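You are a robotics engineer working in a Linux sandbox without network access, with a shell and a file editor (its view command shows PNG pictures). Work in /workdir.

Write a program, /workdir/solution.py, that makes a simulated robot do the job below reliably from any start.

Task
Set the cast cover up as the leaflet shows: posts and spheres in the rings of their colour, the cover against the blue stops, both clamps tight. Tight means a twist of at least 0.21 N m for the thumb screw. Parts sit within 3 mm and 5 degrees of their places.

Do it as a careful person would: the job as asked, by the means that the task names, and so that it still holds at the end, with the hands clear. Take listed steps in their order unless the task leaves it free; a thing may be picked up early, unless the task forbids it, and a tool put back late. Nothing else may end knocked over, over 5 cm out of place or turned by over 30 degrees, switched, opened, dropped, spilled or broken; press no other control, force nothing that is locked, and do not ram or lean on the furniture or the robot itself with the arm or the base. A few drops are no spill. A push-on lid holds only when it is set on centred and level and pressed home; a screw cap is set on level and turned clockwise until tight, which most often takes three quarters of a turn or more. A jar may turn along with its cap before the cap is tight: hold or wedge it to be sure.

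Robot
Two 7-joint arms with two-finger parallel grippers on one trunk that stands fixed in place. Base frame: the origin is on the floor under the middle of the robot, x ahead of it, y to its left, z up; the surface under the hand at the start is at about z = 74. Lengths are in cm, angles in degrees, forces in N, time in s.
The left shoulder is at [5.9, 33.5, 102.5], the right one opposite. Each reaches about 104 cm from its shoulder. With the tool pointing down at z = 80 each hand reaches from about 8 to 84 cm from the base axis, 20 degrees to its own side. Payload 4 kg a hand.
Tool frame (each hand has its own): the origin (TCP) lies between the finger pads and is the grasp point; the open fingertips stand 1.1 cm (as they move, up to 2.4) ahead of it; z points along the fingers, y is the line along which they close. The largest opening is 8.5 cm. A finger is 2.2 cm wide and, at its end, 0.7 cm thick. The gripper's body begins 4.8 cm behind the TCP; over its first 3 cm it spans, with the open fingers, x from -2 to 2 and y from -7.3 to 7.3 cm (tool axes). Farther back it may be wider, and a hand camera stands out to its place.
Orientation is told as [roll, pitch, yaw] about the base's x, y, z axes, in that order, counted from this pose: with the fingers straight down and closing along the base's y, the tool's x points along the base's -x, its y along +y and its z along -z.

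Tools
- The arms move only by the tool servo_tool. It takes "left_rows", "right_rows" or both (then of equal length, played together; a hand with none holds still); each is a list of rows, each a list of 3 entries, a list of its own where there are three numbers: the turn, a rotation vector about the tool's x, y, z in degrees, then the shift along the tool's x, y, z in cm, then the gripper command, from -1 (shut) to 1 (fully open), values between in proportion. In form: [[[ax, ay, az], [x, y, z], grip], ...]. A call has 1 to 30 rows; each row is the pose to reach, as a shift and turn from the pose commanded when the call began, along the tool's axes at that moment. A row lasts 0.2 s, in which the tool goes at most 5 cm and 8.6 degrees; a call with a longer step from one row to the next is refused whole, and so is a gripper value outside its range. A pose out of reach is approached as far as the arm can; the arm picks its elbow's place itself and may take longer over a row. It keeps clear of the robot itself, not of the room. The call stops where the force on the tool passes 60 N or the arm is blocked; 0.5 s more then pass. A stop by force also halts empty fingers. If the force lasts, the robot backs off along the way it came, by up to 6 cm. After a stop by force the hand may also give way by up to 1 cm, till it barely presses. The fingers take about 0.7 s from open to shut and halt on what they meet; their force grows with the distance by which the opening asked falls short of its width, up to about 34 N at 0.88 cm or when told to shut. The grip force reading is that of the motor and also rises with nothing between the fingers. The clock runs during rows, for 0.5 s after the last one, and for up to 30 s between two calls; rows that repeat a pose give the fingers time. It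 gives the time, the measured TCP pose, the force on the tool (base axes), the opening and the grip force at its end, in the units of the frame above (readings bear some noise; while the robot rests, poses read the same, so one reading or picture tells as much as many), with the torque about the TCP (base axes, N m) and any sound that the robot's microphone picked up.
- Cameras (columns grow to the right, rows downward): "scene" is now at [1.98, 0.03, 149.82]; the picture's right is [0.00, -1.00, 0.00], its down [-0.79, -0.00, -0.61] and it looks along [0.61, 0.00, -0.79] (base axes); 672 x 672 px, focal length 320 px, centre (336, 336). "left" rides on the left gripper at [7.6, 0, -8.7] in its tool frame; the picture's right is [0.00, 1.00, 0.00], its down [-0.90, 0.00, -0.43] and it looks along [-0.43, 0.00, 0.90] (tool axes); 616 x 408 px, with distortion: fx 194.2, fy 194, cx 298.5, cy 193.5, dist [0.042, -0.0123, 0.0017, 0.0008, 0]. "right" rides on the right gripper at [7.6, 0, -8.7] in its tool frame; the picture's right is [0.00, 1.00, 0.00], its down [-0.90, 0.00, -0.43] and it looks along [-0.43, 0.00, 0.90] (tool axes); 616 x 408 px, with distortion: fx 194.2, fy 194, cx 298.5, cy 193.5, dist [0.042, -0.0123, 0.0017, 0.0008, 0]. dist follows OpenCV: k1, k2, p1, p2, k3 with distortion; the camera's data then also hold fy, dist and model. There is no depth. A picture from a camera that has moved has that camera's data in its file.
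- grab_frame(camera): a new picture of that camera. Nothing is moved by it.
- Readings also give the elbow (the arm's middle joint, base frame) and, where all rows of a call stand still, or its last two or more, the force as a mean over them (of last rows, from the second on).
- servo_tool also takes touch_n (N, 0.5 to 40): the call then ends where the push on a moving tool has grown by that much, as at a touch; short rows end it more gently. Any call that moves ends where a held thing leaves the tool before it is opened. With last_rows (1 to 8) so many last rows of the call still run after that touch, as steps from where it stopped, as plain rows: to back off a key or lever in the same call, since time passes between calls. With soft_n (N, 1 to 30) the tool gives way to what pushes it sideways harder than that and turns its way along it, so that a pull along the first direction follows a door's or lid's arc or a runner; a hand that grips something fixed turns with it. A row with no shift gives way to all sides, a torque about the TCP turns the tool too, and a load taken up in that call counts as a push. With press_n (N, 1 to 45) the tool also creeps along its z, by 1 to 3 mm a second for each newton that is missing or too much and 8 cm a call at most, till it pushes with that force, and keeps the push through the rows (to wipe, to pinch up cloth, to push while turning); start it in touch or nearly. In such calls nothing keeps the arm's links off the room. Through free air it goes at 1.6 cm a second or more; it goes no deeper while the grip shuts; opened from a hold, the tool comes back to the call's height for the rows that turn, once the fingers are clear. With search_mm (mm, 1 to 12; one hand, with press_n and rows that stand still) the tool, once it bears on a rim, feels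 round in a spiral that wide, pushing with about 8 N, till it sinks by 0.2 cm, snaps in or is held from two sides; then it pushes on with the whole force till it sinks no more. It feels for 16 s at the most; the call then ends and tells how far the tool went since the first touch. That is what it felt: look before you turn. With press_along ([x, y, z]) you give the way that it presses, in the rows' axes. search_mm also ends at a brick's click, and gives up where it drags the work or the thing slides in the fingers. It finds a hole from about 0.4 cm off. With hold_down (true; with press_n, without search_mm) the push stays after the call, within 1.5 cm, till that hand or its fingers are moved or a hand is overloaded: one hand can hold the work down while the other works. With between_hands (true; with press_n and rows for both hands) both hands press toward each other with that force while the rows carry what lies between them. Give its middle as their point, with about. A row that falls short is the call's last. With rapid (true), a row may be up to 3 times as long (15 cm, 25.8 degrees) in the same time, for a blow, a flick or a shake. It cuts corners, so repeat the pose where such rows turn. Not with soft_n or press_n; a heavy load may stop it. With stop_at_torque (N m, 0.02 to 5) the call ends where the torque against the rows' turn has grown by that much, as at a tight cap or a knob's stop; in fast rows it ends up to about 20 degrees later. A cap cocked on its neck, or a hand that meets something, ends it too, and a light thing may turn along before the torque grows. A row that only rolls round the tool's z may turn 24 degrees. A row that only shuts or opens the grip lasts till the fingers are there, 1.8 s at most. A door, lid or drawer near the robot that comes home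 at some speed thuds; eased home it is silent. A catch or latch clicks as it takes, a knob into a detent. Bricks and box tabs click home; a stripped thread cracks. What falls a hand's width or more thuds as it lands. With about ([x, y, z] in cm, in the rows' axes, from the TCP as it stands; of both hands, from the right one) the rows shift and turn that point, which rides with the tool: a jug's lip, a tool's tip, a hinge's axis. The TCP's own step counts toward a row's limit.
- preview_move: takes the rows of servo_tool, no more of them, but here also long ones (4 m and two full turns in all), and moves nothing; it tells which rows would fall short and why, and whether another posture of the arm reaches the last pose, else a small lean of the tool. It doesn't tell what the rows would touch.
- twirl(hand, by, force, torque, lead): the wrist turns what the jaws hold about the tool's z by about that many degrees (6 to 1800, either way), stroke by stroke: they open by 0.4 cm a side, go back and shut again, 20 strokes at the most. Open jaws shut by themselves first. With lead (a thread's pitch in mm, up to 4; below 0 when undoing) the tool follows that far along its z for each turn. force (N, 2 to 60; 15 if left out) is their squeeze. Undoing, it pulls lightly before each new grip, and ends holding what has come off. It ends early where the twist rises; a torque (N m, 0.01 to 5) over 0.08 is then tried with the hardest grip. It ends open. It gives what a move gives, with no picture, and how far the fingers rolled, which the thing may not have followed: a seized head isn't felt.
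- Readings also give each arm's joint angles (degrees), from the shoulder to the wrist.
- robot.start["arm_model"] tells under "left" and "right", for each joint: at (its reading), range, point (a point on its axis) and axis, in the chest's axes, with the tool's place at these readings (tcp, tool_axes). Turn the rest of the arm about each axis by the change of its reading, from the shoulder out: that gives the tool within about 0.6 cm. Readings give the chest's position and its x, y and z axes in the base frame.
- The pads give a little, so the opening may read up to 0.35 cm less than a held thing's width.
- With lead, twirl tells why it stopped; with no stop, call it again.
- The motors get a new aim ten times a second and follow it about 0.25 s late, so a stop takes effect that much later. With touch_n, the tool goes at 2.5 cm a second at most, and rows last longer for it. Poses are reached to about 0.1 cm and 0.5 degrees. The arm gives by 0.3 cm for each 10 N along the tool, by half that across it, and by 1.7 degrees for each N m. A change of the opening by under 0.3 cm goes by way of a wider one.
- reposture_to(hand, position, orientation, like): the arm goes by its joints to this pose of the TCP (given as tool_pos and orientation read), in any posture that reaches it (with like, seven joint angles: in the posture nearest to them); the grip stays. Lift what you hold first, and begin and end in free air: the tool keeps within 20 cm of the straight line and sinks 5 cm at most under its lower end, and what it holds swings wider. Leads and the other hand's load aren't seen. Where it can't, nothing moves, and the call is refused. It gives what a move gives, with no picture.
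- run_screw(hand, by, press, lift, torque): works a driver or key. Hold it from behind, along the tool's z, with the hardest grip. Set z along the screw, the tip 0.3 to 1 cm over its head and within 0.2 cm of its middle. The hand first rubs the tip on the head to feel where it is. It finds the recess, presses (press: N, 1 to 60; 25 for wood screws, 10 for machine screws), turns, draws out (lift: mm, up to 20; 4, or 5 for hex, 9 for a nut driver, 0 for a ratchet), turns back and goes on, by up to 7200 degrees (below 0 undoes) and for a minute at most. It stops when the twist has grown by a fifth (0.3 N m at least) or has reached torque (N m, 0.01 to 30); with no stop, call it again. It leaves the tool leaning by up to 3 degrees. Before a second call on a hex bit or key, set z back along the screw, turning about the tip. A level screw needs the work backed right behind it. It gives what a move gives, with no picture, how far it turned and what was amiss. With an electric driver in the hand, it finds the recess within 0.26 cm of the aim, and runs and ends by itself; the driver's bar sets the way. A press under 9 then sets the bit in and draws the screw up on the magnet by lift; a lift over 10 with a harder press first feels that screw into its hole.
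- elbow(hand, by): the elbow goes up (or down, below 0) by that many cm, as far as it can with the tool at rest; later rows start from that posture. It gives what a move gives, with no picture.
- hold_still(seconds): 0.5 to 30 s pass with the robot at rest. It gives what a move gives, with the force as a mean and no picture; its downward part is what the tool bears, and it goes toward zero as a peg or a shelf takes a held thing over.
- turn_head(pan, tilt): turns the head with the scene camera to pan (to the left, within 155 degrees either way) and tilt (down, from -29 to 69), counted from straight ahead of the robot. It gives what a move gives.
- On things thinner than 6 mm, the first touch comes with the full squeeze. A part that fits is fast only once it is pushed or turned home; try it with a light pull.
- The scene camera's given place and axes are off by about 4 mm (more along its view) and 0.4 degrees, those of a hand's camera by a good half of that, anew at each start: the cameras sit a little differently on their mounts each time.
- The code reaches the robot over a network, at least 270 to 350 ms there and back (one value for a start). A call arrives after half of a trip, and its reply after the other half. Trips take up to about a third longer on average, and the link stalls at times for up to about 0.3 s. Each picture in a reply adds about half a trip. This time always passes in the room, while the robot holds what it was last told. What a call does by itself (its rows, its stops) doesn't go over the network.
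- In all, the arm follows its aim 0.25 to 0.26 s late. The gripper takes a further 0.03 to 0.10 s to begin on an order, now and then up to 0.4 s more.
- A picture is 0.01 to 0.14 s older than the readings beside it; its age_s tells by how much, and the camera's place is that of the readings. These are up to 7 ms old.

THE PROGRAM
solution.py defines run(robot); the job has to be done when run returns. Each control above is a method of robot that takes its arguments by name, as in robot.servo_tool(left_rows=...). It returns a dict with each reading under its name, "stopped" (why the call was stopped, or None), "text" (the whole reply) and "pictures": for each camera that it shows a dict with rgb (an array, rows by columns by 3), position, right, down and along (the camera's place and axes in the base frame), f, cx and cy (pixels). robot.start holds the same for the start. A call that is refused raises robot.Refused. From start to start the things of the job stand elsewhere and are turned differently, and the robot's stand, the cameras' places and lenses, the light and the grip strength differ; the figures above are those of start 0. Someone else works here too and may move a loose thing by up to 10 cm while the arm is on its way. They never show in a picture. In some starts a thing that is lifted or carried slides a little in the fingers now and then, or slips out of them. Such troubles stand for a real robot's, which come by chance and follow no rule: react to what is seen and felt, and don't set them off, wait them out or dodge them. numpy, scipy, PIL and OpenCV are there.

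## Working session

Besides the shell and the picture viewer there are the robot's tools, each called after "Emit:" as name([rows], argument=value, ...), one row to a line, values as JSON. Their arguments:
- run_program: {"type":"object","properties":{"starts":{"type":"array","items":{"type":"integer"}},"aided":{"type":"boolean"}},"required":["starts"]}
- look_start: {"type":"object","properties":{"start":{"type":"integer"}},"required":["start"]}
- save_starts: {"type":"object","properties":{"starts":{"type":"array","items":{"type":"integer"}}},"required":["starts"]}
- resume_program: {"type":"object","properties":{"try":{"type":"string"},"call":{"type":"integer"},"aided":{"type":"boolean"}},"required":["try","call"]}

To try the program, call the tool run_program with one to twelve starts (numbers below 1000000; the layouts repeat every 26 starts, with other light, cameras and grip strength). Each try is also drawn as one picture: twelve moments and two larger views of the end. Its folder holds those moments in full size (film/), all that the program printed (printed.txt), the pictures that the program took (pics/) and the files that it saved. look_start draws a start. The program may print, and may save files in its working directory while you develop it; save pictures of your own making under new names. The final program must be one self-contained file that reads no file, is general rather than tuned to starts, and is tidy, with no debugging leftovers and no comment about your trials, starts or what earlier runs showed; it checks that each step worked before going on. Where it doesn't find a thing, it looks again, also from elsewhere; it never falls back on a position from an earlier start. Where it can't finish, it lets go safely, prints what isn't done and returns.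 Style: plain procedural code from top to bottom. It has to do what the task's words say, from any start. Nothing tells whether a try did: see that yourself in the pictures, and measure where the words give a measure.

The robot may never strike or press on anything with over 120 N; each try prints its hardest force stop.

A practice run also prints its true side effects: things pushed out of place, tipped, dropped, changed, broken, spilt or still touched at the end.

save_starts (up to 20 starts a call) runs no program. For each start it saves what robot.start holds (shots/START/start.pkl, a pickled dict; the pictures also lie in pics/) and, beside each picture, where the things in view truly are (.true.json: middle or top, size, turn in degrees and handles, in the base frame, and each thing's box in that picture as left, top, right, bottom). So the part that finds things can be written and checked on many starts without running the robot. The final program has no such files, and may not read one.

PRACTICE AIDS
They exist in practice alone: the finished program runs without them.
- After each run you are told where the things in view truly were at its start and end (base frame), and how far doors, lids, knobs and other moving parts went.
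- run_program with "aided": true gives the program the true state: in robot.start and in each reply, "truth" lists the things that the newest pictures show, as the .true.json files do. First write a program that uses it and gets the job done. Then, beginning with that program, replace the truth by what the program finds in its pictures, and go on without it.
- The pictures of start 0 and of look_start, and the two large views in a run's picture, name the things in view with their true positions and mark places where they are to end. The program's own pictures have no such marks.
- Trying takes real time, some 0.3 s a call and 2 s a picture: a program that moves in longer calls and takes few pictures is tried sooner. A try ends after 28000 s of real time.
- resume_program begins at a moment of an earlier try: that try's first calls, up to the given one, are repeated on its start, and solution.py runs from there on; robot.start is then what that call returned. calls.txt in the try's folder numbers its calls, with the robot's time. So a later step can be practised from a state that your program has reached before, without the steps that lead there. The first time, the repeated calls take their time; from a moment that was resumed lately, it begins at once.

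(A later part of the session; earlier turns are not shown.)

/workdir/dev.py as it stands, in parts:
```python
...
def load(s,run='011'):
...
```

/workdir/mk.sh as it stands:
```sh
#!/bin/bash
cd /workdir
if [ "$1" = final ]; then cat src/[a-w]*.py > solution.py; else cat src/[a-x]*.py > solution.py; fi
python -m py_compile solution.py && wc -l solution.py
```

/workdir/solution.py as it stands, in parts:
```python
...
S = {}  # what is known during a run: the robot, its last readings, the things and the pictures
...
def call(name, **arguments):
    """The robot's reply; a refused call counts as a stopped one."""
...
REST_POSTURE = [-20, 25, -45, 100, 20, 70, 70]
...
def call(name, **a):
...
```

```bash
cd /workdir; cat > lg.sh <<'EOF'
#!/bin/bash
grep -v '     \. ' runs/$1/log.txt | grep -v 'kept  ERR\|kept  *[0-9.]*s$\|pick ok\|push_in ok\|kept placed\|grip 2\|lay_down ok\|  unwind' | cut -c1-${2:-170}
EOF
chmod +x lg.sh; ./lg.sh 014_start2 | awk 'NR<130'; echo; tail -30 runs/014_start24/log.txt | cut -c1-330
```

```text
 31   39.1   found leaflet [22.97 -0.43 -1.6 ] t0 m0.89 s0.33
 31   39.1   found post rack [-7.47 26.97 -1.6 ] t0 m0.87 s0.61
 31   39.1   found sphere rack [ -7.54 -30.96  -1.6 ] t0 m0.92 s0.66
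 31   39.1   found strap rest [ 13.05 -30.37  -1.6 ] t0 m0.92 s0.52
 31   39.1   found cover [14.51 29.38 -1.6 ] t0 m0.92 s0.60
 31   39.1   found strap [ 4.   -3.51  0.01] t0 m0.78 s0.57
 31   39.1   found strap [ 24.31 -28.78  -0.53] t90 m0.84 s0.56
 31   39.1   found pillar [-15.62  10.98  -0.3 ] t0 m0.74 s0.58
 31   39.1   found pillar [ 10.81 -45.63  -0.3 ] t0 m0.81 s0.65
 31   39.1   found post [-2.69 21.37  0.4 ] t0 m0.85 s0.59
 31   39.1   found post [ 1.09 39.64 -0.3 ] t0 m0.80 s0.50
 31   39.1   found post [-5.01 43.13 -0.3 ] t0 m0.77 s0.54
 31   39.1   found standoff [-15.94  15.32  -0.3 ] t0 m0.82 s0.65
 31   39.1   found standoff [ 5.5  15.76 -0.3 ] t0 m0.78 s0.67
 31   39.1   found standoff [-8.01 11.98  0.  ] t0 m0.65 s0.69
 31   39.1   found sphere [  2.47 -23.61  -0.3 ] t0 m0.74 s0.49
 31   39.1   found sphere [-10.02 -36.23   0.4 ] t0 m0.58 s0.48
 31   39.1   found sphere [ -4.82 -36.13   0.4 ] t0 m0.55 s0.43
 31   39.1   found sphere [-16.86 -22.34  -0.3 ] t0 m0.31 s0.37
 31   39.1   found screw [-11.97 -16.23   0.02] t95 m0.61 s0.41
 31   39.1   found screw [13.72 -6.04  0.02] t93 m0.54 s0.48
 31   39.1   found button [ 9.8  40.06 -0.75] t0 m0.69 s0.36
 31   39.1   found button [-3.93 -7.99  0.  ] t0 m0.42 s0.38
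 31   39.1   found button [-17.62  39.33  -0.75] t0 m0.66 s0.29
 31   39.1 FIND 168s missing {}
 31   39.1 PLAN strap [ 4.   -3.51  0.01] t0 right to [  6.25 -44.4   -1.59]  cost 1.7 lean 0 0 gap 0.90 1.3s
 49   98.4   revise strap [  6.13 -44.3   -1.59] t0 moved [-0.12  0.11  0.  ]   0.2s
 49   98.4 PLAN standoff [-8.01 11.98  0.  ] t0 left to [-4.  4.  0.]  cost 0.3 lean 0 0 gap 0.90 0.3s
 68  132.0 PLAN standoff [ 5.5  15.76 -0.3 ] t0 left to [4. 4. 0.]  cost 0.3 lean 10 10 gap 0.90 0.6s
 90  163.6 PLAN standoff [-15.94  15.32  -0.3 ] t0 left to [ 0. -4.  0.]  cost 0.7 lean -20 -20 gap 0.90 0.6s
113  201.8 PLAN button [ 9.8  40.06 -0.75] t0 left to [4.  4.  2.5]  cost 0.9 lean 0 0 gap 0.90 1.7s
117  209.3   revise cover [14.5  29.37 -1.6 ] t0 moved [-0.01 -0.02  0.  ]  ERR [-0.05 -0.13  0.1 ] true tilt 0 1.5s
123  221.5   pick FAILED lean 0 gap 0.90
123  221.5 SEARCH
154  260.8   revise strap [ 24.27 -28.72  -0.51] t87 moved [-0.03  0.05  0.02]  ERR [-0.07 -0.04 -0.02] true tilt 87 10.8s
154  260.8   revise screw [-11.96 -16.22   0.03] t95 moved [0.   0.   0.01]   10.8s
154  260.8   found button [ 3.82 34.26 -0.8 ] t90 m0.84 s0.31
154  260.8 FIND 12s missing {}
154  260.8 PLAN button [-17.62  39.33  -0.75] t0 left to [-4.   4.   2.5]  cost 1.7 lean -20 -20 gap 0.90 0.7s
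167  308.9   GO FAILED left [-4.07  3.98 12.03] [19.  98.8] [40. 51. 70.]
167  308.9 SEARCH
198  345.6   revise screw [13.72 -6.03  0.  ] t94 moved [ 0.    0.01 -0.01]   10.0s
198  345.6   found button [-16.    27.72  -0.35] t180 m0.60 s0.50
198  345.6 FIND 10s missing {}
198  345.6 PLAN button [-3.93 -7.99  0.  ] t0 right to [ 0.  -4.   2.5]  cost 1.1 lean 0 0 gap 0.90 1.3s
220  401.4 PLAN button [ 3.82 34.26 -0.8 ] t90 left to [16.55 16.8  -0.8 ]  cost 6.3 lean -20 -20 gap 0.90 14.1s
224  418.8   revise cover [14.71 29.4  -1.6 ] t0 moved [0.21 0.03 0.  ]  ERR [ 0.16 -0.1   0.1 ] true tilt 0 1.9s
236  441.4 PLAN button [16.55 16.8  -0.8 ] t90 right to [-4.   4.   2.5]  cost 5.2 lean 60 -30 gap 0.90 2.4s
236  441.4   GO FAILED left [-2.95 42.   23.36] [37.5 49.3] [49. 70. 43.]
239  449.2   GO FAILED left [-2.95 42.   23.36] [37.4 49.3] [49. 70. 43.]
246  459.1   pick FAILED lean 60 gap 0.90
246  459.1 SEARCH
277  501.0   revise cover [14.48 29.37 -1.6 ] t0 moved [-0.23 -0.02  0.  ]  ERR [-0.07 -0.12  0.1 ] true tilt 0 12.3s
277  501.0   revise strap [ 24.31 -28.79  -0.5 ] t89 moved [ 0.04 -0.06  0.01]  ERR [-0.04 -0.1  -0.  ] true tilt 87 12.3s
277  501.0   revise screw [-11.95 -16.22   0.03] t94 moved [ 0.01  0.   -0.  ]   12.3s
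277  501.0   revise button [16.46 16.92 -0.8 ] t90 moved [-0.1   0.12  0.  ]  ERR [-0.1  -0.18  0.04] true tilt 90 12.3s
277  501.0 FIND 0s missing {}
277  501.0 PLAN button [16.46 16.92 -0.8 ] t90 right to [-4.   4.   2.5]  cost 6.8 lean 60 -30 gap 0.90 1.1s
300  557.6 PLAN button NONE ['button [-16.    27.72  -0.35] t180']
300  557.6 SEARCH
331  607.7   revise screw [-11.97 -16.2    0.02] t95 moved [-0.02  0.02 -0.01]   15.9s
331  607.7 FIND 0s missing {}
331  607.7 PLAN button NONE ['button [-16.    27.72  -0.35] t180']
331  607.7 SEARCH
362  666.7   revise strap [ 24.28 -28.74  -0.5 ] t87 moved [-0.03  0.04  0.  ]  ERR [-0.07 -0.06 -0.01] true tilt 87 12.9s
362  666.7   revise screw [-11.96 -16.23   0.02] t95 moved [ 0.   -0.03 -0.  ]   12.9s
362  666.7   revise screw [13.73 -6.05  0.02] t94 moved [ 0.   -0.02  0.02]   12.9s
362  666.7 FIND 0s missing {}
362  666.7 PLAN button NONE ['button [-16.    27.72  -0.35] t180']
362  666.7 SEARCH
393  726.9   revise screw [13.72 -6.04  0.  ] t94 moved [-0.    0.01 -0.01]   10.3s
393  726.9 FIND 0s missing {}
393  726.9 PLAN button NONE ['button [-16.    27.72  -0.35] t180']
393  726.9 SEARCH
424  785.1   revise screw [-11.93 -16.21   0.04] t95 moved [0.03 0.02 0.02]   10.9s
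424  785.1   revise screw [13.73 -6.03  0.02] t94 moved [0.01 0.01 0.01]   10.9s
424  785.1 FIND 0s missing {}
424  785.1 PLAN button NONE ['button [-16.    27.72  -0.35] t180']
424  785.1 SEARCH
455  846.6   revise screw [-11.95 -16.21   0.05] t95 moved [-0.02  0.01  0.01]   9.1s
455  846.6 FIND 0s missing {}
455  846.6 PLAN button NONE ['button [-16.    27.72  -0.35] t180']
455  846.6 SEARCH
486  901.6   revise screw [13.71 -6.03 -0.  ] t94 moved [-0.02  0.   -0.02]   12.0s
486  901.6 FIND 0s missing {}
486  901.6 PLAN button NONE ['button [-16.    27.72  -0.35] t180']
486  901.6 SEARCH
517  961.6   revise screw [-11.97 -16.2    0.03] t95 moved [-0.02  0.   -0.02]   10.5s
517  961.6   revise screw [13.71 -6.04  0.02] t94 moved [ 0.   -0.02  0.02]   10.5s
517  961.6 FIND 0s missing {}
517  961.6 PLAN button NONE ['button [-16.    27.72  -0.35] t180']
517  961.6 SEARCH
548 1021.2 FIND 0s missing {}
548 1021.2 PLAN button NONE ['button [-16.    27.72  -0.35] t180']
548 1021.2 SEARCH
579 1082.3 FIND 0s missing {}
579 1082.3 PLAN button NONE ['button [-16.    27.72  -0.35] t180']
579 1082.3 SEARCH
610 1143.3   revise screw [13.72 -6.04  0.01] t94 moved [0.01 0.01 0.  ]   15.8s
610 1143.3 FIND 0s missing {}
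610 1143.3 PLAN button NONE ['button [-16.    27.72  -0.35] t180']
610 1143.3 SEARCH
641 1205.9   revise strap [ 24.29 -28.75  -0.51] t89 moved [ 0.01 -0.   -0.03]  ERR [-0.06 -0.06 -0.04] true tilt 87 12.8s
641 1205.9   revise screw [-11.97 -16.21   0.03] t95 moved [ 0. -0.  0.]   12.8s
641 1205.9 FIND 0s missing {}
641 1205.9 PLAN button NONE ['button [-16.    27.72  -0.35] t180']
641 1205.9 SEARCH
672 1267.6   revise screw [-11.95 -16.21   0.04] t94 moved [ 0.01 -0.01  0.01]   11.5s
672 1267.6   revise screw [13.73 -6.03  0.02] t94 moved [ 0.    0.01 -0.  ]   11.5s
672 1267.6 FIND 0s missing {}
672 1267.6 PLAN button NONE ['button [-16.    27.72  -0.35] t180']
672 1267.6 SEARCH
703 1327.7   revise screw [-11.96 -16.22   0.03] t95 moved [-0.01 -0.01 -0.01]   12.1s
703 1327.7   revise screw [13.72 -6.02  0.02] t94 moved [-0.01  0.01 -0.  ]   12.1s
703 1327.7 FIND 0s missing {}
705 1347.2   final cover [14.48 29.37 -1.6 ] t0 False 
705 1347.2   final strap [ 24.29 -28.75  -0.51] t89 False 
705 1347.2   final pillar [-15.62  10.98  -0.3 ] t0 False 
705 1347.2   final pillar [ 10.81 -45.63  -0.3 ] t0 False 
705 1347.2   final post [-2.69 21.37  0.4 ] t0 False 
705 1347.2   final post [ 1.09 39.64 -0.3 ] t0 False 
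705 1347.2   final post [-5.01 43.13 -0.3 ] t0 False 
705 1347.2   final sphere [  2.47 -23.61  -0.3 ] t0 False 
705 1347.2   final sphere [-10.02 -36.23   0.4 ] t0 False 
705 1347.2   final sphere [ -4.82 -36.13   0.4 ] t0 False 
705 1347.2   final sphere [-16.86 -22.34  -0.3 ] t0 False 
705 1347.2   final screw [-11.96 -16.22   0.03] t95 False 
705 1347.2   final screw [13.72 -6.02  0.02] t94 False 
705 1347.2   final strap [  6.13 -44.3   -1.59] t0 False 

    unwind(hand)
    ~~~~~~^^^^^^
  File "solution.py", line 1891, in g
    r = f(*a, **k)
  File "solution.py", line 1428, in unwind
    call('reposture_to', hand=hand, position=[40, SIDE[hand] * 30, 102], orientation=[0, 0, SIDE[hand] * 90], like=REST_POSTURE)
    ~~~~^^^^^^^^^^^^^^^^^^^^^^^^^^^^^^^^^^^^^^^^^^^^^^^^^^^^^^^^^^^^^^^^^^^^^^^^^^^^^^^^^^^^^^^^^^^^^^^^^^^^^^^^^^^^^^^^^^^^^^^^
  File "solution.py", line 1877, in call
    _log('    .', name[:5], h[0], len(a.get(h + '_rows', [])), opts or '', _rel(r[h + '_tool_pos']), 'w%.2f' % r[h + '_width'], 'F', np.round(r[h + '_wrist_force']).astype(int), 'Tz%.2f' % r[h + '_torque'][2], 'J', np.round(r[h + '_joint angles']).astype(int), r['stopped'] or '', txt)
                                                                                ~^^^^^^^^^^^^^^^^^
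KeyError: 'left_tool_pos'
102  220.4   final cover [12.75 32.54 -1.6 ] t0 False 
102  220.4   final strap [-12.96 -26.38  -1.59] t0 False 
102  220.4   final pillar [  6.18 -15.58  -0.3 ] t0 False 
102  220.4   final pillar [ -7.64 -16.5   -0.59] t64 False 
102  220.4   final post [ 1.65 31.14 -0.6 ] t90 False 
102  220.4   final post [-5.71 41.37 -0.6 ] t90 False 
102  220.4   final post [ 5.54 16.41 -0.3 ] t0 False 
102  220.4   final standoff [13.81  7.49 -0.61] t90 False 
102  220.4   final sphere [ -1.75 -16.63  -0.58] t62 False 
102  220.4   final sphere [ -6.62 -33.73   0.4 ] t0 False 
102  220.4   final sphere [ -1.42 -33.73   0.4 ] t0 False 
102  220.4   final sphere [ -1.43 -28.52   0.4 ] t0 False 
102  220.4   final screw [ 25.86 -30.2   -0.23] t81 False 
102  220.4   final screw [ 21.09 -10.04  -0.23] t82 False 
102  220.4   final button [-13.98  10.1   -0.75] t0 False 
102  220.4   final button [17.41 17.49 -0.75] t0 False 
102  220.4   final button [-12.76  17.21  -0.75] t0 False 
102  220.4   final strap [  2.17 -44.16  -1.59] t0 False 
102  220.4 END real 426 s standoff
```

```bash
cd /workdir; grep -v 'found' runs/014_start24/log.txt | sed -n '22,200p' | grep -v 'final' | tail -62 | head -40 | cut -c1-300; tail -5 runs/014_start24/calls.txt | cut -c1-400; echo; awk '$1>=117 && $1<=123 || $1>=158 && $1<=167 || $1>=230 && $1<=246' runs/014_start2/log.txt | cut -c1-260
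```

```text
 78  177.4     . servo l 2  [-18.76  30.09   5.29] w3.77 F [0 0 1] Tz-0.01 J [-11  32   2 117   2  40  11]  
 79  178.7     . servo l 2  [-18.74  30.06   5.17] w3.77 F [0 0 0] Tz0.02 J [-11  32   2 117   2  41  11]  
 80  181.2     . servo l 8 {'touch_n': 6} [-19.54  29.95   1.16] w3.77 F [0 1 0] Tz0.04 J [-11  37   2 120   2  33  11]  
 81  182.6     . servo l 1  [-19.52  29.95   1.18] w2.02 F [0 0 0] Tz0.00 J [-11  37   2 120   2  33  11]  
 82  184.7     . servo l 6 {'touch_n': 22} [-19.44  29.94   3.73] w2.02 F [-1  0  0] Tz-0.01 J [-11  33   2 119   2  38  11]  
 82  184.7   pick ok lean -10 gap 0.90
 83  186.2     . servo l 2  [-19.34  30.04   8.69] w2.02 F [0 1 0] Tz0.02 J [-11  27   2 116   2  47  12]  
 84  188.5     . servo l 7  [ 1.77 45.99 11.5 ] w2.02 F [0 0 0] Tz-0.01 J [-21  53  12  57 -12  81 -12]  
 85  189.8     . servo l 2  [ 2.39 46.42 11.17] w2.02 F [0 0 0] Tz0.01 J [-21  54  12  56 -12  81 -13]  
 86  191.4     . servo l 3  [ 2.41 46.4   3.15] w2.02 F [0 1 0] Tz-0.02 J [-22  59  11  59 -13  72 -12]  
 87  193.5     . servo l 6 {'touch_n': 5} [ 2.48 46.33  1.18] w2.02 F [ 0 -1  2] Tz0.01 J [-22  61  11  60 -13  70 -12]  
 87  193.5   lay_down ok off [ 0.23  0.05 -0.  ]
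 88  194.9     . servo l 1  [ 2.43 46.38  1.  ] w3.76 F [1 1 0] Tz0.00 J [-22  61  11  60 -13  70 -12]  
 89  196.2     . servo l 2  [ 3.57 47.6   9.85] w3.76 F [-1 -1 -1] Tz0.00 J [-23  57  11  50 -12  83 -13]  
 90  196.2   revise standoff [ 3.37 47.03 -0.6 ] t90 moved [ 0.29 -0.04  0.  ]  ERR [-0.07 -0.11 -0.02] true tilt 89 0.1s
 90  196.2 PLAN standoff [ 3.37 47.03 -0.6 ] t90 left to [-0. -4.  0.]  cost 3.5 lean -30 60 gap 0.90 1.7s
 91  203.3     . servo l 22  [ 3.2  37.65  9.05] w3.76 F [0 0 0] Tz0.03 J [  28   47   56  107  -56   26 -159]  
 92  204.4     . servo l 1  [ 3.16 37.14  9.08] w3.76 F [0 1 1] Tz0.01 J [  30   47   57  109  -60   23 -164]  
 94  206.5     . servo l 2  [-1.37 42.04  8.91] w3.76 F [0 0 0] Tz0.00 J [  19   40   47  116  -66   15 -148]  
 95  206.5   revise standoff [ 3.39 47.2  -0.6 ] t90 moved [0.03 0.15 0.  ]  ERR [-0.04  0.05 -0.02] true tilt 89 0.4s
 96  210.4     . servo l 10 {'touch_n': 12} [ 0.06 44.15  4.63] w3.76 F [ 0 -2 -1] Tz0.00 J [   7   44   34  113  -76    8 -138]  
 97  211.6     . servo l 2  [ 0.33 44.13  4.66] w3.76 F [ 0  0 -1] Tz-0.01 J [   8   44   35  113  -75    9 -139]  
 98  214.1     . servo l 8 {'touch_n': 6} [ 1.66 45.6   1.33] w3.76 F [ 0  1 -1] Tz0.01 J [ -12   45    8  110  -78   -9 -129]  
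 99  215.5     . servo l 1  [ 1.64 45.59  1.32] w1.96 F [0 0 0] Tz0.02 J [ -12   45    8  110  -78   -9 -129]  
100  217.6     . servo l 6 {'touch_n': 22} [ 1.67 45.64  3.76] w1.96 F [1 1 0] Tz0.00 J [ -14   42    4  109  -97  -11 -108]  
100  217.6   pick ok lean -30 gap 0.90
100  217.6   unwind left
101  220.4     . servo l 5  [ 1.38 45.61 24.62] w1.96 F [0 1 0] Tz-0.03 J [ -40   25  -32   96 -137  -44  -59]  
Traceback (most recent call last):
  File "solution.py", line 1937, in run
    _run(robot)
    ~~~~^^^^^^^
  File "solution.py", line 1843, in run
    work()
    ~~~~^^
  File "solution.py", line 1825, in work
    smooth = kind is not None and advance(kind)
                                  ~~~~~~~^^^^^^
  File "solution.py", line 1816, in advance
    return plan['cost'] < np.inf and move_part(plan)
97 211.6 s servo_tool
98 214.1 s servo_tool
99 215.5 s servo_tool
100 217.6 s servo_tool
101 220.4 s servo_tool

117  209.3   revise button [ 9.8  40.06 -0.75] t0 kept  ERR [-0.05 -0.14  0.09] true tilt 0 1.5s
117  209.3   revise cover [14.5  29.37 -1.6 ] t0 moved [-0.01 -0.02  0.  ]  ERR [-0.05 -0.13  0.1 ] true tilt 0 1.5s
118  213.8     . servo l 10 {'touch_n': 12} [ 9.97 40.01  5.77] w3.34 F [ 0 -1  0] Tz-0.02 J [-23  44 -14  88  13  49  99]  
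119  215.1     . servo l 2  [ 9.8  40.12  5.77] w3.34 F [0 0 0] Tz0.02 J [-23  44 -14  88  13  49 100]  
120  217.5     . servo l 8 {'touch_n': 6} [ 9.83 40.01  1.89] w3.34 F [-1  0 -1] Tz-0.04 J [-22  48 -13  89  14  45  98]  
121  218.9     . servo l 1  [ 9.84 40.01  1.92] w0.00 F [0 1 0] Tz-0.04 J [-22  48 -13  89  14  45  98]  
122  220.3     . servo l 1  [ 9.83 40.01  1.91] w3.39 F [0 1 0] Tz0.00 J [-22  48 -13  89  14  45  98]  
123  221.5     . servo l 2  [ 9.51 40.01 10.97] w3.39 F [0 0 0] Tz0.02 J [-24  40 -16  86  12  56 100]  
123  221.5   pick FAILED lean 0 gap 0.90
123  221.5 SEARCH
123  221.5   unwind right
158  289.2   revise button [-17.62  39.33  -0.75] t0 kept  ERR [-0.07 -0.07  0.09] true tilt 0 0.4s
159  293.5     . servo l 10 {'touch_n': 12} [-16.16  39.96   5.52] w3.38 F [ 0  0 -2] Tz-0.02 J [-12  34  22 118 -14  51  14]  
160  294.7     . servo l 2  [-16.35  40.     5.81] w3.38 F [0 0 0] Tz-0.01 J [-12  34  22 118 -13  51  15]  
161  295.9     . servo l 2  [-16.35  40.02   5.81] w3.38 F [-1  1 -1] Tz0.02 J [-13  34  22 118 -14  51  14]  
162  297.2     . servo l 2  [-16.38  40.1    5.62] w3.38 F [-1  0 -1] Tz0.02 J [-13  34  22 118 -14  51  15]  
163  299.6     . servo l 8 {'touch_n': 6} [-17.64  39.35   1.91] w3.38 F [ 0  0 -1] Tz0.01 J [-14  38  20 122 -16  43  17]  
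164  301.0     . servo l 1  [-17.63  39.35   1.93] w1.54 F [ 0 -1  1] Tz0.00 J [-14  38  20 122 -16  43  17]  
165  303.8     . servo l 6 {'touch_n': 22} [-17.56  39.35   4.47] w1.54 F [ 0  0 -1] Tz0.04 J [-13  35  21 121 -14  47  15]  
165  303.8   pick ok lean -20 gap 0.90
166  305.3     . servo l 2  [-17.64  39.34   9.45] w1.54 F [-1  1  0] Tz0.01 J [-11  28  23 119 -11  56  12]  
167  308.9     . servo l 21  [-10.83  21.54   9.33] w0.00 F [ 0  0 -2] Tz-0.02 J [  3  18  -6 129  -1  31  60] stopped in row 14 (left hand): the held thing left the tool; the commanded pose is now the measured one stopped in row 14 (left hand): the held thing
167  308.9   GO FAILED left [-4.07  3.98 12.03] [19.  98.8] [40. 51. 70.]
167  308.9 SEARCH
167  308.9   unwind left
230  431.8     . servo l 2  [ 3.17 33.67  8.66] w1.63 F [ 1  0 -1] Tz-0.03 J [  2  27   2 120  37  22 102]  
231  434.6     . servo l 6  [16.61 15.85 11.26] w1.63 F [0 0 0] Tz0.01 J [23 51  6 63 15 73 66]  
232  436.9     . servo l 3  [16.64 15.93  3.23] w1.63 F [0 0 0] Tz-0.02 J [24 57  7 66 14 64 63]  
233  438.9     . servo l 6 {'touch_n': 5} [16.51 16.09  1.32] w1.63 F [0 0 0] Tz-0.01 J [24 59  7 67 14 62 62]  
233  438.9   lay_down ok off [-0.04  0.14  0.09]
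234  440.1     . servo l 1  [16.51 16.03  1.31] w3.36 F [ 0  0 -1] Tz0.02 J [24 59  7 67 15 62 63]  
235  441.4     . servo l 2  [16.36 12.86  9.91] w3.36 F [0 0 0] Tz0.01 J [26 53  6 61 14 74 63]  
236  441.4   revise button [16.55 16.8  -0.8 ] t90 kept  ERR [ 0.   -0.3   0.04] true tilt 90 0.5s
236  441.4 PLAN button [16.55 16.8  -0.8 ] t90 right to [-4.   4.   2.5]  cost 5.2 lean 60 -30 gap 0.90 2.4s
236  441.4   GO FAILED left [-2.95 42.   23.36] [37.5 49.3] [49. 70. 43.]
237  447.5     . servo r 14  [9.58 6.76 7.85] w3.35 F [ 0 -1 -1] Tz-0.03 J [-13  87 -77  85  43  24  50]  
238  449.2     . servo r 1  [9.54 6.8  5.4 ] w3.35 F [ 0 -1  0] Tz-0.02 J [-13  90 -76  84  44  24  51]  
239  449.2   GO FAILED left [-2.95 42.   23.36] [37.4 49.3] [49. 70. 43.]
240  451.3     . servo r 2  [15.67  7.27  5.44] w3.35 F [-16  -3   2] Tz-0.73 J [-10  93 -82  71  44  33  59]  
241  452.3     . servo r 1  [15.97  7.21  5.51] w3.35 F [-24  -1   3] Tz-0.79 J [ -9  93 -82  70  43  34  59]  
242  453.6     . servo r 2  [16.03  7.    5.38] w3.35 F [-28   1   4] Tz-0.93 J [ -9  93 -82  69  42  35  59]  
243  454.8     . servo r 2  [16.13  6.94  5.29] w3.35 F [-32   3   4] Tz-1.02 J [ -9  93 -82  68  42  36  59]  
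244  454.8   revise button [16.55 16.8  -0.8 ] t90 kept  ERR [ 0.   -0.3   0.04] true tilt 90 0.5s
245  458.1     . servo r 10 {'touch_n': 12} [16.48  7.82  4.54] w3.35 F [ 0 -1  0] Tz0.02 J [ -8  94 -82  68  42  34  61] stopped in row 6 (right hand): the force on the tool changed by as much as was asked (hand on the other arm); the commanded pose now lies 
246  459.1     . servo r 1  [16.3   6.88  5.5 ] w3.35 F [-1  2  0] Tz-0.04 J [ -9  93 -82  67  40  37  60]  
246  459.1   pick FAILED lean 60 gap 0.90
246  459.1 SEARCH
246  459.1   unwind right
```

```bash
cd /workdir; ./lg.sh 014_start7 150 | grep -v found; ./lg.sh 014_start14 150 | grep -v found
```

```text
 31   40.9 FIND 193s missing {}
 31   40.9 PLAN strap [-4.4  -4.63  0.01] t0 right to [14.65 21.97 -1.59]  cost 4.0 lean 0 0 gap 0.90 0.9s
 48  102.1   revise strap [14.42 21.97 -1.59] t0 moved [-0.23  0.03  0.  ]  ERR [-0.03  0.04  0.09] true tilt 0 0.2s
 48  102.1 PLAN strap [9.   6.39 0.01] t0 left to [22.15  6.47 -1.59]  cost 3.2 lean 20 20 gap 0.90 0.2s
 65  135.1   revise strap [22.01  6.42 -1.59] t0 moved [-0.14 -0.05  0.  ]  ERR [0.06 0.06 0.09] true tilt 0 0.4s
 65  135.1 PLAN standoff [-16.81  29.9   -0.3 ] t0 left to [-4.  4.  0.]  cost 0.6 lean -20 -20 gap 0.90 0.6s
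 87  173.3 PLAN standoff [-6.6  17.65 -0.3 ] t0 left to [4. 4. 0.]  cost 0.2 lean 0 0 gap 0.90 0.7s
109  209.1 PLAN standoff [ 0.69 14.98  0.1 ] t0 left to [-0. -4.  0.]  cost 0.2 lean 0 0 gap 0.90 0.4s
132  246.9 PLAN button [-6.13 42.18 -0.75] t0 left to [-4.   4.   2.5]  cost 1.3 lean 0 0 gap 0.90 1.3s
156  288.3 PLAN button [-15.96  21.    -0.75] t0 left to [4.  4.  2.5]  cost 1.3 lean -10 -10 gap 0.90 0.8s
177  324.7 PLAN button [-15.26  14.73  -0.75] t0 left to [-0.  -4.   2.5]  cost 1.0 lean 0 0 gap 0.90 0.6s
182  336.5   revise button [-15.37  14.59  -0.75] t0 moved [-0.11 -0.14  0.  ]  ERR [-0.02 -0.08  0.13] true tilt 0 0.6s
201  366.4 PLAN post [ 2.61 45.05 -0.3 ] t0 left to [-4.  8.  0.]  cost 0.0 lean 0 0 gap 0.90 0.8s
225  408.1 PLAN post [ 5.88 28.52 -0.3 ] t0 left to [8. 4. 0.]  cost 0.1 lean 0 0 gap 0.90 0.5s
245  443.9 PLAN post [16.27 14.61 -0.3 ] t0 left to [ 8. -4.  0.]  cost 0.1 lean 10 10 gap 0.90 0.7s
268  484.6 PLAN cover [18.64 34.97 -1.6 ] t0 left to [0.8  0.2  3.75]  cost 0.2 lean 0 0 gap 0.90 0.2s
272  492.2   revise cover [18.59 34.89 -1.6 ] t0 moved [-0.05 -0.08  0.  ]  ERR [ 0.04 -0.09  0.13] true tilt 0 0.9s
291  529.4   slide_to_stops ok off [ 0.08 -0.    0.04]
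295  532.1 PLAN screw [  2.98 -11.17   4.84] t13 left to [ 8.33 29.36 -0.23]  cost 2.4 lean 42 -42 gap 0.90 0.9s
299  539.1   revise screw [  3.09 -11.23   4.77] t13 moved [ 0.11 -0.05 -0.07]   0.3s
304  550.9   GO FAILED right [ -3.05 -42.    23.32] [29.4 80.4] [ 50.  71. -47.]
312  563.2   revise screw [ 8.64 28.98 -0.23] t82 moved [ 0.26 -0.34  0.  ]   0.1s
312  563.2 PLAN pillar [ -5.54 -16.28  -0.3 ] t0 right to [ -0.01 -12.     0.  ]  cost 0.1 lean 0 0 gap 0.90 0.3s
332  598.2 PLAN pillar [-12.19 -16.36  -0.61] t90 left to [ 9.26 41.78 -0.6 ]  cost 4.6 lean 10 10 gap 0.90 3.9s
349  636.2   revise pillar [ 9.41 41.88 -0.6 ] t90 moved [0.14 0.11 0.  ]  ERR [ 0.07 -0.06  0.08] true tilt 90 0.1s
349  636.2 PLAN pillar [ 9.41 41.88 -0.6 ] t90 left to [ 0.01 12.    0.  ]  cost 3.6 lean -30 60 gap 0.90 0.4s
372  674.8 PLAN strap [14.42 21.97 -1.59] t0 left to [ 0.01 12.    4.4 ]  cost 1.5 lean -20 -20 gap 0.90 0.1s
376  682.2   revise strap [14.46 21.86 -1.59] t0 moved [ 0.04 -0.12  0.  ]  ERR [ 0.01 -0.08  0.09] true tilt 0 1.1s
395  715.0 PLAN strap [22.01  6.42 -1.59] t0 left to [ -0.01 -12.     4.4 ]  cost 1.4 lean 20 20 gap 0.90 0.1s
420  760.6 PLAN screw [ 8.64 28.98 -0.23] t82 left to [0.  8.  5.6]  cost 1.2 lean -42 40 gap 0.90 0.1s
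441  799.7   push_screw_in ok off [-0.03 -0.05  0.55]
445  802.3   revise screw [0.01 7.96 6.3 ] t0 moved [ 0.01 -0.03  0.14] placed  0.2s
445  802.3 PLAN screw [14.93 -1.96 -0.23] t82 right to [-0.  -8.   5.6]  cost 1.8 lean 22 -60 gap 0.90 0.1s
464  840.7   push_screw_in ok off [-0.08 -0.12  0.67]
468  843.2 TIGHTEN screw [0.01 7.96 6.3 ] t0
477 1038.8   twirled {'by': 1800, 'lead': 1.25, 'torque': 0.3} ('right', 'the twist at the wrist rose to the torque asked for')
480 1042.4   revise screw [0.02 7.97 5.61] t0 moved [ 0.02 -0.03 -0.29] placed  0.5s
480 1042.4   tight True screw [0.02 7.97 5.61] t0
480 1042.4 TIGHTEN screw [-0.   -8.    6.28] t0
489 1236.1   twirled {'by': 1800, 'lead': 1.25, 'torque': 0.3} ('right', 'the twist at the wrist rose to the torque asked for')
492 1238.1   revise screw [ 0.03 -7.99  5.43] t0 moved [ 0.03  0.01 -0.47] placed  0.2s
492 1238.1   tight True screw [ 0.03 -7.99  5.43] t0
492 1238.1 PLAN sphere [-11.63 -45.22  -0.3 ] t0 right to [ -8.01 -12.     0.  ]  cost 0.1 lean -10 -10 gap 0.90 0.2s
515 1278.5 PLAN sphere [  4.12 -41.4   -0.3 ] t0 right to [  7.99 -12.     0.  ]  cost 0.0 lean 0 0 gap 0.90 0.2s
537 1317.5 PLAN sphere [-10.37 -29.07   0.4 ] t0 right to [-7.99 12.    0.  ]  cost 0.1 lean -10 -10 gap 0.90 0.1s
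559 1356.6 PLAN sphere [  5.06 -17.21  -0.3 ] t0 right to [ 8.01 12.    0.  ]  cost 0.0 lean 0 0 gap 0.90 0.3s
583 1397.8 SEARCH
614 1445.7 FIND 0s missing {}
616 1463.3   final cover [0.8  0.2  3.75] t0 True 
616 1463.3   final strap [ 0.01 12.    4.4 ] t0 True 
616 1463.3   final strap [ -0.01 -12.     4.4 ] t0 True 
616 1463.3   final screw [0.02 7.97 5.61] t0 True True
616 1463.3   final screw [ 0.03 -7.99  5.43] t0 True True
616 1463.3 END real 1403 s None
 31   40.1 FIND 206s missing {}
 31   40.1 PLAN strap [ 1.08 -1.64  0.01] t0 right to [21.77  0.96 -1.59]  cost 2.4 lean 0 0 gap 0.90 0.5s
 49  104.1   revise strap [21.64  1.03 -1.59] t0 moved [-0.13  0.08  0.  ]   0.2s
 49  104.1 PLAN strap [2.24 3.06 0.01] t0 left to [21.77  9.46 -1.59]  cost 2.2 lean 0 0 gap 0.90 0.2s
 67  137.3 PLAN standoff [16.7  40.88 -0.3 ] t0 left to [4. 4. 0.]  cost 0.2 lean 0 0 gap 0.90 0.8s
 71  145.0   revise cover [10.4 29.4 -1.6] t0 moved [-0.13 -0.13  0.  ]  ERR [-0.17 -0.06  0.07] true tilt 0 0.3s
 91  180.8 PLAN standoff [-17.09  29.44  -0.3 ] t0 left to [-4.  4.  0.]  cost 1.0 lean -30 -30 gap 0.90 0.8s
114  219.8 PLAN standoff [ 8.34 20.18 -0.3 ] t0 left to [ 0. -4.  0.]  cost 0.2 lean 0 0 gap 0.90 1.1s
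118  228.2   revise cover [10.54 29.88 -1.6 ] t0 moved [0.15 0.47 0.  ]  ERR [-0.03  0.43  0.07] true tilt 0 1.2s
137  263.0 PLAN button [ 2.37 19.68 -0.75] t0 left to [4.  4.  2.5]  cost 0.9 lean 0 0 gap 0.90 0.7s
158  297.5 PLAN button [-18.21  -8.12  -0.75] t0 right to [-4.   4.   2.5]  cost 1.7 lean -20 -20 gap 0.90 1.1s
175  336.1   FEEL
180  343.6 PLAN button [ 6.43 16.48 -0.8 ] t90 left to [ 0.  -4.   2.5]  cost 5.9 lean 50 -40 gap 0.90 0.3s
206  395.4 PLAN post [-1.96 41.31 -0.3 ] t0 left to [-4.01  8.    0.  ]  cost 0.1 lean -10 -10 gap 0.90 0.7s
230  439.6 PLAN post [-0.84 28.49  0.4 ] t0 left to [8.   4.01 0.  ]  cost 0.1 lean 0 0 gap 0.90 0.5s
234  447.6   revise cover [10.52 29.54 -1.6 ] t0 moved [-0.03 -0.34  0.  ]  ERR [-0.05  0.09  0.07] true tilt 0 1.0s
251  476.6 PLAN post [-11.96   4.92  -0.3 ] t0 left to [ 8.   -3.99  0.  ]  cost 0.0 lean 0 0 gap 0.90 0.3s
271  511.2 PLAN cover [10.52 29.54 -1.6 ] t0 left to [0.8  0.2  3.75]  cost 0.2 lean 0 0 gap 0.90 0.4s
293  548.6   slide_to_stops ok off [0.05 0.02 0.02]
297  551.1 PLAN pillar [-14.22 -23.62  -0.3 ] t0 right to [  0.01 -12.     0.  ]  cost 0.5 lean -30 -30 gap 0.90 0.3s
302  562.2   revise pillar [-14.34 -23.71  -0.3 ] t0 moved [-0.12 -0.09  0.  ]   0.2s
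321  592.8 PLAN pillar [ 15.11 -42.55  -0.3 ] t0 right to [-0.01 12.    0.  ]  cost 0.0 lean 0 0 gap 0.90 0.2s
343  631.6 PLAN strap [21.64  1.03 -1.59] t0 left to [-0.01 12.    4.4 ]  cost 1.5 lean -20 -20 gap 0.90 0.2s
364  672.2 PLAN strap [21.77  9.46 -1.59] t0 left to [  0.01 -12.     4.4 ]  cost 0.8 lean 0 0 gap 0.90 0.1s
387  716.1 PLAN screw [ 14.93 -13.04  -0.24] t82 right to [ 0.01 -8.    5.6 ]  cost 1.4 lean 22 -60 gap 0.90 0.2s
408  760.4   push_screw_in ok off [ 0.02 -0.    0.79]
412  762.9   revise screw [ 0.   -8.    6.25] t0 moved [-0.   -0.01 -0.14] placed  0.2s
412  762.9 PLAN screw [ 17.84 -34.64   2.54] t53 right to [-0.01  8.    5.6 ]  cost 0.7 lean 13 -40 gap 0.90 0.2s
416  769.8   revise screw [ 17.86 -34.63   2.58] t53 moved [0.01 0.01 0.04]   0.3s
424  789.1   GO FAILED left [ 9.01 23.62  9.21] [16.   0.2] [ 58.  79. 131.]
424  789.1   NO WATCH
425  789.1   grip 1 tip moved [ 0.16 -0.19 -0.64] turned [-1.4 -1.1 -0. ] prior  fit 
431  800.9   push_screw_in ok off [ 0.12 -0.01  0.09]
434  803.5   revise screw [0.03 7.98 6.28] t0 moved [ 0.03 -0.01  0.59] placed  0.1s
434  803.5 TIGHTEN screw [ 0.   -8.    6.25] t0
442  994.2   twirled {'by': 1800, 'lead': 1.25, 'torque': 0.3} ('right', 'the twist at the wrist rose to the torque asked for')
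444  994.2   revise screw [ 0.03 -7.98  5.49] t0 moved [ 0.02  0.02 -0.41] placed  0.3s
444  994.2   tight True screw [ 0.03 -7.98  5.49] t0
444  994.2 TIGHTEN screw [0.03 7.98 6.28] t0
455 1193.0   twirled {'by': 1800, 'lead': 1.25, 'torque': 0.3} ('right', 'the twist at the wrist rose to the torque asked for')
458 1196.5   revise screw [-0.02  7.95  5.62] t0 moved [-0.01 -0.04 -0.28] placed  0.5s
458 1196.5   tight True screw [-0.02  7.95  5.62] t0
458 1196.5 PLAN sphere [ -3.22 -38.06  -0.3 ] t0 right to [ -7.99 -12.01   0.  ]  cost 0.1 lean -10 -10 gap 0.90 0.4s
479 1233.7 PLAN sphere [-12.99 -34.44  -0.3 ] t0 right to [  8.01 -11.99   0.  ]  cost 0.4 lean -20 -20 gap 0.90 0.1s
501 1269.8 PLAN sphere [ -5.06 -25.42   0.4 ] t0 right to [-8.01 11.99  0.  ]  cost 0.1 lean -10 -10 gap 0.90 0.3s
505 1275.4   revise sphere [  0.4  -24.77   0.46] t4 moved [0.17 0.03 0.06]  ERR [0.1  0.12 0.08] true tilt 0 0.4s
526 1311.4 PLAN sphere [  0.4  -24.77   0.46] t4 right to [ 7.99 12.01  0.  ]  cost 0.0 lean -6 -10 gap 0.90 0.2s
530 1320.5   revise sphere [  0.28 -24.85   0.37] t2 moved [-0.06 -0.05 -0.08]  ERR [0.04 0.07 0.  ] true tilt 0 0.3s
545 1348.5   FEEL
550 1369.7 SEARCH
581 1412.3 FIND 0s missing {}
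583 1430.2   final cover [0.8  0.2  3.75] t0 True 
583 1430.2   final strap [-0.01 12.    4.4 ] t0 True 
583 1430.2   final strap [  0.01 -12.     4.4 ] t0 True 
583 1430.2   final screw [ 0.03 -7.98  5.49] t0 True True
583 1430.2   final screw [-0.02  7.95  5.62] t0 True True
583 1430.2 END real 1402 s None
```

```bash
cd /workdir; ./mk.sh final; cat >> solution.py <<'EOF'

def run(robot):
    S.update(robot=robot, now=robot.start)
    def J(): print('   ', np.round(S['now']['left_joint angles']), S['now']['left_tool_pos'], S['now']['left_orientation'], S['now']['left_elbow'])
    J()
    def rp(**k):
        r = call('reposture_to', hand='left', **k); print(k, r['stopped'], r['text'][:300] if r['stopped'] else ''); J(); return not r['stopped']
    rp(position=[40, 30, 102], orientation=[0, 0, 90], like=REST_POSTURE) or rp(position=[45, 45, 105], orientation=[0, 0, 135], like=REST_POSTURE) or rp(position=[45, 45, 115], orientation=[0, 0, 180], like=REST_POSTURE) or rp(position=[40, 30, 102], orientation=[0, 0, 90])
    rp(position=[40, 30, 102], orientation=[0, 0, 90], like=REST_POSTURE)
EOF
python - <<'EOF'
import pickle
s=pickle.load(open('/workdir/shots/0/start.pkl','rb')); print(s['arm_model']['left']['range'],s['arm_model']['right']['range'])
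EOF
```

```text
1846 solution.py
[[-175.0, 175.0], [-126.0, 126.0], [-175.0, 175.0], [2.0, 145.0], [-175.0, 175.0], [-117.0, 117.0], [-175.0, 175.0]] [[-175.0, 175.0], [-126.0, 126.0], [-175.0, 175.0], [2.0, 145.0], [-175.0, 175.0], [-117.0, 117.0], [-175.0, 175.0]]
```

Emit:
resume_program(try="014_start24", call=101)

```text
start 24: the program ran to its end; ended at 225 s after 5 calls; force stops 0; side effects: fx standoff0 is still touched; picture: runs/015_start24/film.png
truly, at the start (base frame, cm): standoff middle [38.1, 40.9, 75.0], turned 91.0 degrees; rest button middle [44.2, 28.2, 75.0], turned 160.0 degrees; standoff middle [71.4, 18.3, 75.0], turned 78.0 degrees; rest button middle [43.0, 21.1, 75.0], turned -163.0 degrees; standoff middle [68.8, 24.6, 75.9], turned 158.0 degrees; rest button middle [74.4, 28.5, 75.0], turned -90.0 degrees; stop post middle [51.2, 54.2, 75.0], turned 3.0 degrees; stop post middle [60.0, 40.8, 75.0], turned -133.0 degrees; stop post middle [62.6, 27.4, 77.1], turned 75.0 degrees; datum sphere middle [54.2, -4.3, 75.9], turned -78.0 degrees; datum sphere middle [50.4, -22.7, 78.0], turned -90.0 degrees; datum sphere middle [55.6, -17.5, 78.0], turned -90.0 degrees; datum sphere middle [55.6, -22.7, 78.0], turned -90.0 degrees; cast gearbox cover middle [69.7, 43.5, 75.7], turned -94.0 degrees; heel pillar middle [49.4, -7.3, 75.9], turned -67.0 degrees; clamp strap middle [44.6, -19.0, 74.6], turned 99.0 degrees
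truly, at the end (base frame, cm): standoff middle [40.1, 30.6, 99.5], turned -160.0 degrees; rest button middle [44.2, 28.2, 75.0], turned 160.0 degrees; standoff middle [71.4, 18.3, 75.0], turned 78.0 degrees; rest button middle [43.0, 21.1, 75.0], turned -163.0 degrees; standoff middle [61.0, 15.0, 76.2], turned 55.0 degrees; rest button middle [74.4, 28.5, 75.0], turned -90.0 degrees; stop post middle [51.2, 54.2, 75.0], turned 3.0 degrees; stop post middle [60.0, 40.8, 75.0], turned -133.0 degrees; stop post middle [62.6, 27.4, 77.1], turned 75.0 degrees; datum sphere middle [54.2, -4.3, 75.9], turned -78.0 degrees; datum sphere middle [50.4, -22.7, 78.0], turned -90.0 degrees; datum sphere middle [55.6, -17.5, 78.0], turned -90.0 degrees; datum sphere middle [55.6, -22.7, 78.0], turned -90.0 degrees; cast gearbox cover middle [69.7, 43.5, 75.7], turned -94.0 degrees; heel pillar middle [49.4, -7.3, 75.9], turned -67.0 degrees; clamp strap middle [44.6, -19.0, 74.6], turned 99.0 degrees
    [ -40.   25.  -32.   96. -137.  -44.  -59.] [58.38, 56.59, 100.2] [-0.1, -30.2, 44.6] [19.14, 44.49, 140.92]
{'position': [40, 30, 102], 'orientation': [0, 0, 90], 'like': [-20, 25, -45, 100, 20, 70, 70]} refused it found no way there; nothing moved
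    [ -40.   25.  -32.   96. -137.  -44.  -59.] [58.38, 56.59, 100.2] [-0.1, -30.2, 44.6] [19.14, 44.49, 140.92]
{'position': [45, 45, 105], 'orientation': [0, 0, 135], 'like': [-20, 25, -45, 100, 20, 70, 70]} refused it found no way there; nothing moved
    [ -40.   25.  -32.   96. -137.  -44.  -59.] [58.38, 56.59, 100.2] [-0.1, -30.2, 44.6] [19.14, 44.49, 140.92]
{'position': [45, 45, 115], 'orientation': [0, 0, 180], 'like': [-20, 25, -45, 100, 20, 70, 70]} refused it found no way there; nothing moved
    [ -40.   25.  -32.   96. -137.  -44.  -59.] [58.38, 56.59, 100.2] [-0.1, -30.2, 44.6] [19.14, 44.49, 140.92]
{'position': [40, 30, 102], 'orientation': [0, 0, 90]} None 
    [ -30.   10.  -41.  103. -173.  -70. -103.] [40.03, 29.98, 102.0] [0.2, -0.1, 89.9] [11.53, 36.91, 143.99]
{'position': [40, 30, 102], 'orientation': [0, 0, 90], 'like': [-20, 25, -45, 100, 20, 70, 70]} refused it found no way there; nothing moved
    [ -30.   10.  -41.  103. -173.  -70. -103.] [40.03, 29.98, 102.0] [0.2, -0.1, 89.9] [11.53, 36.91, 143.99]
```

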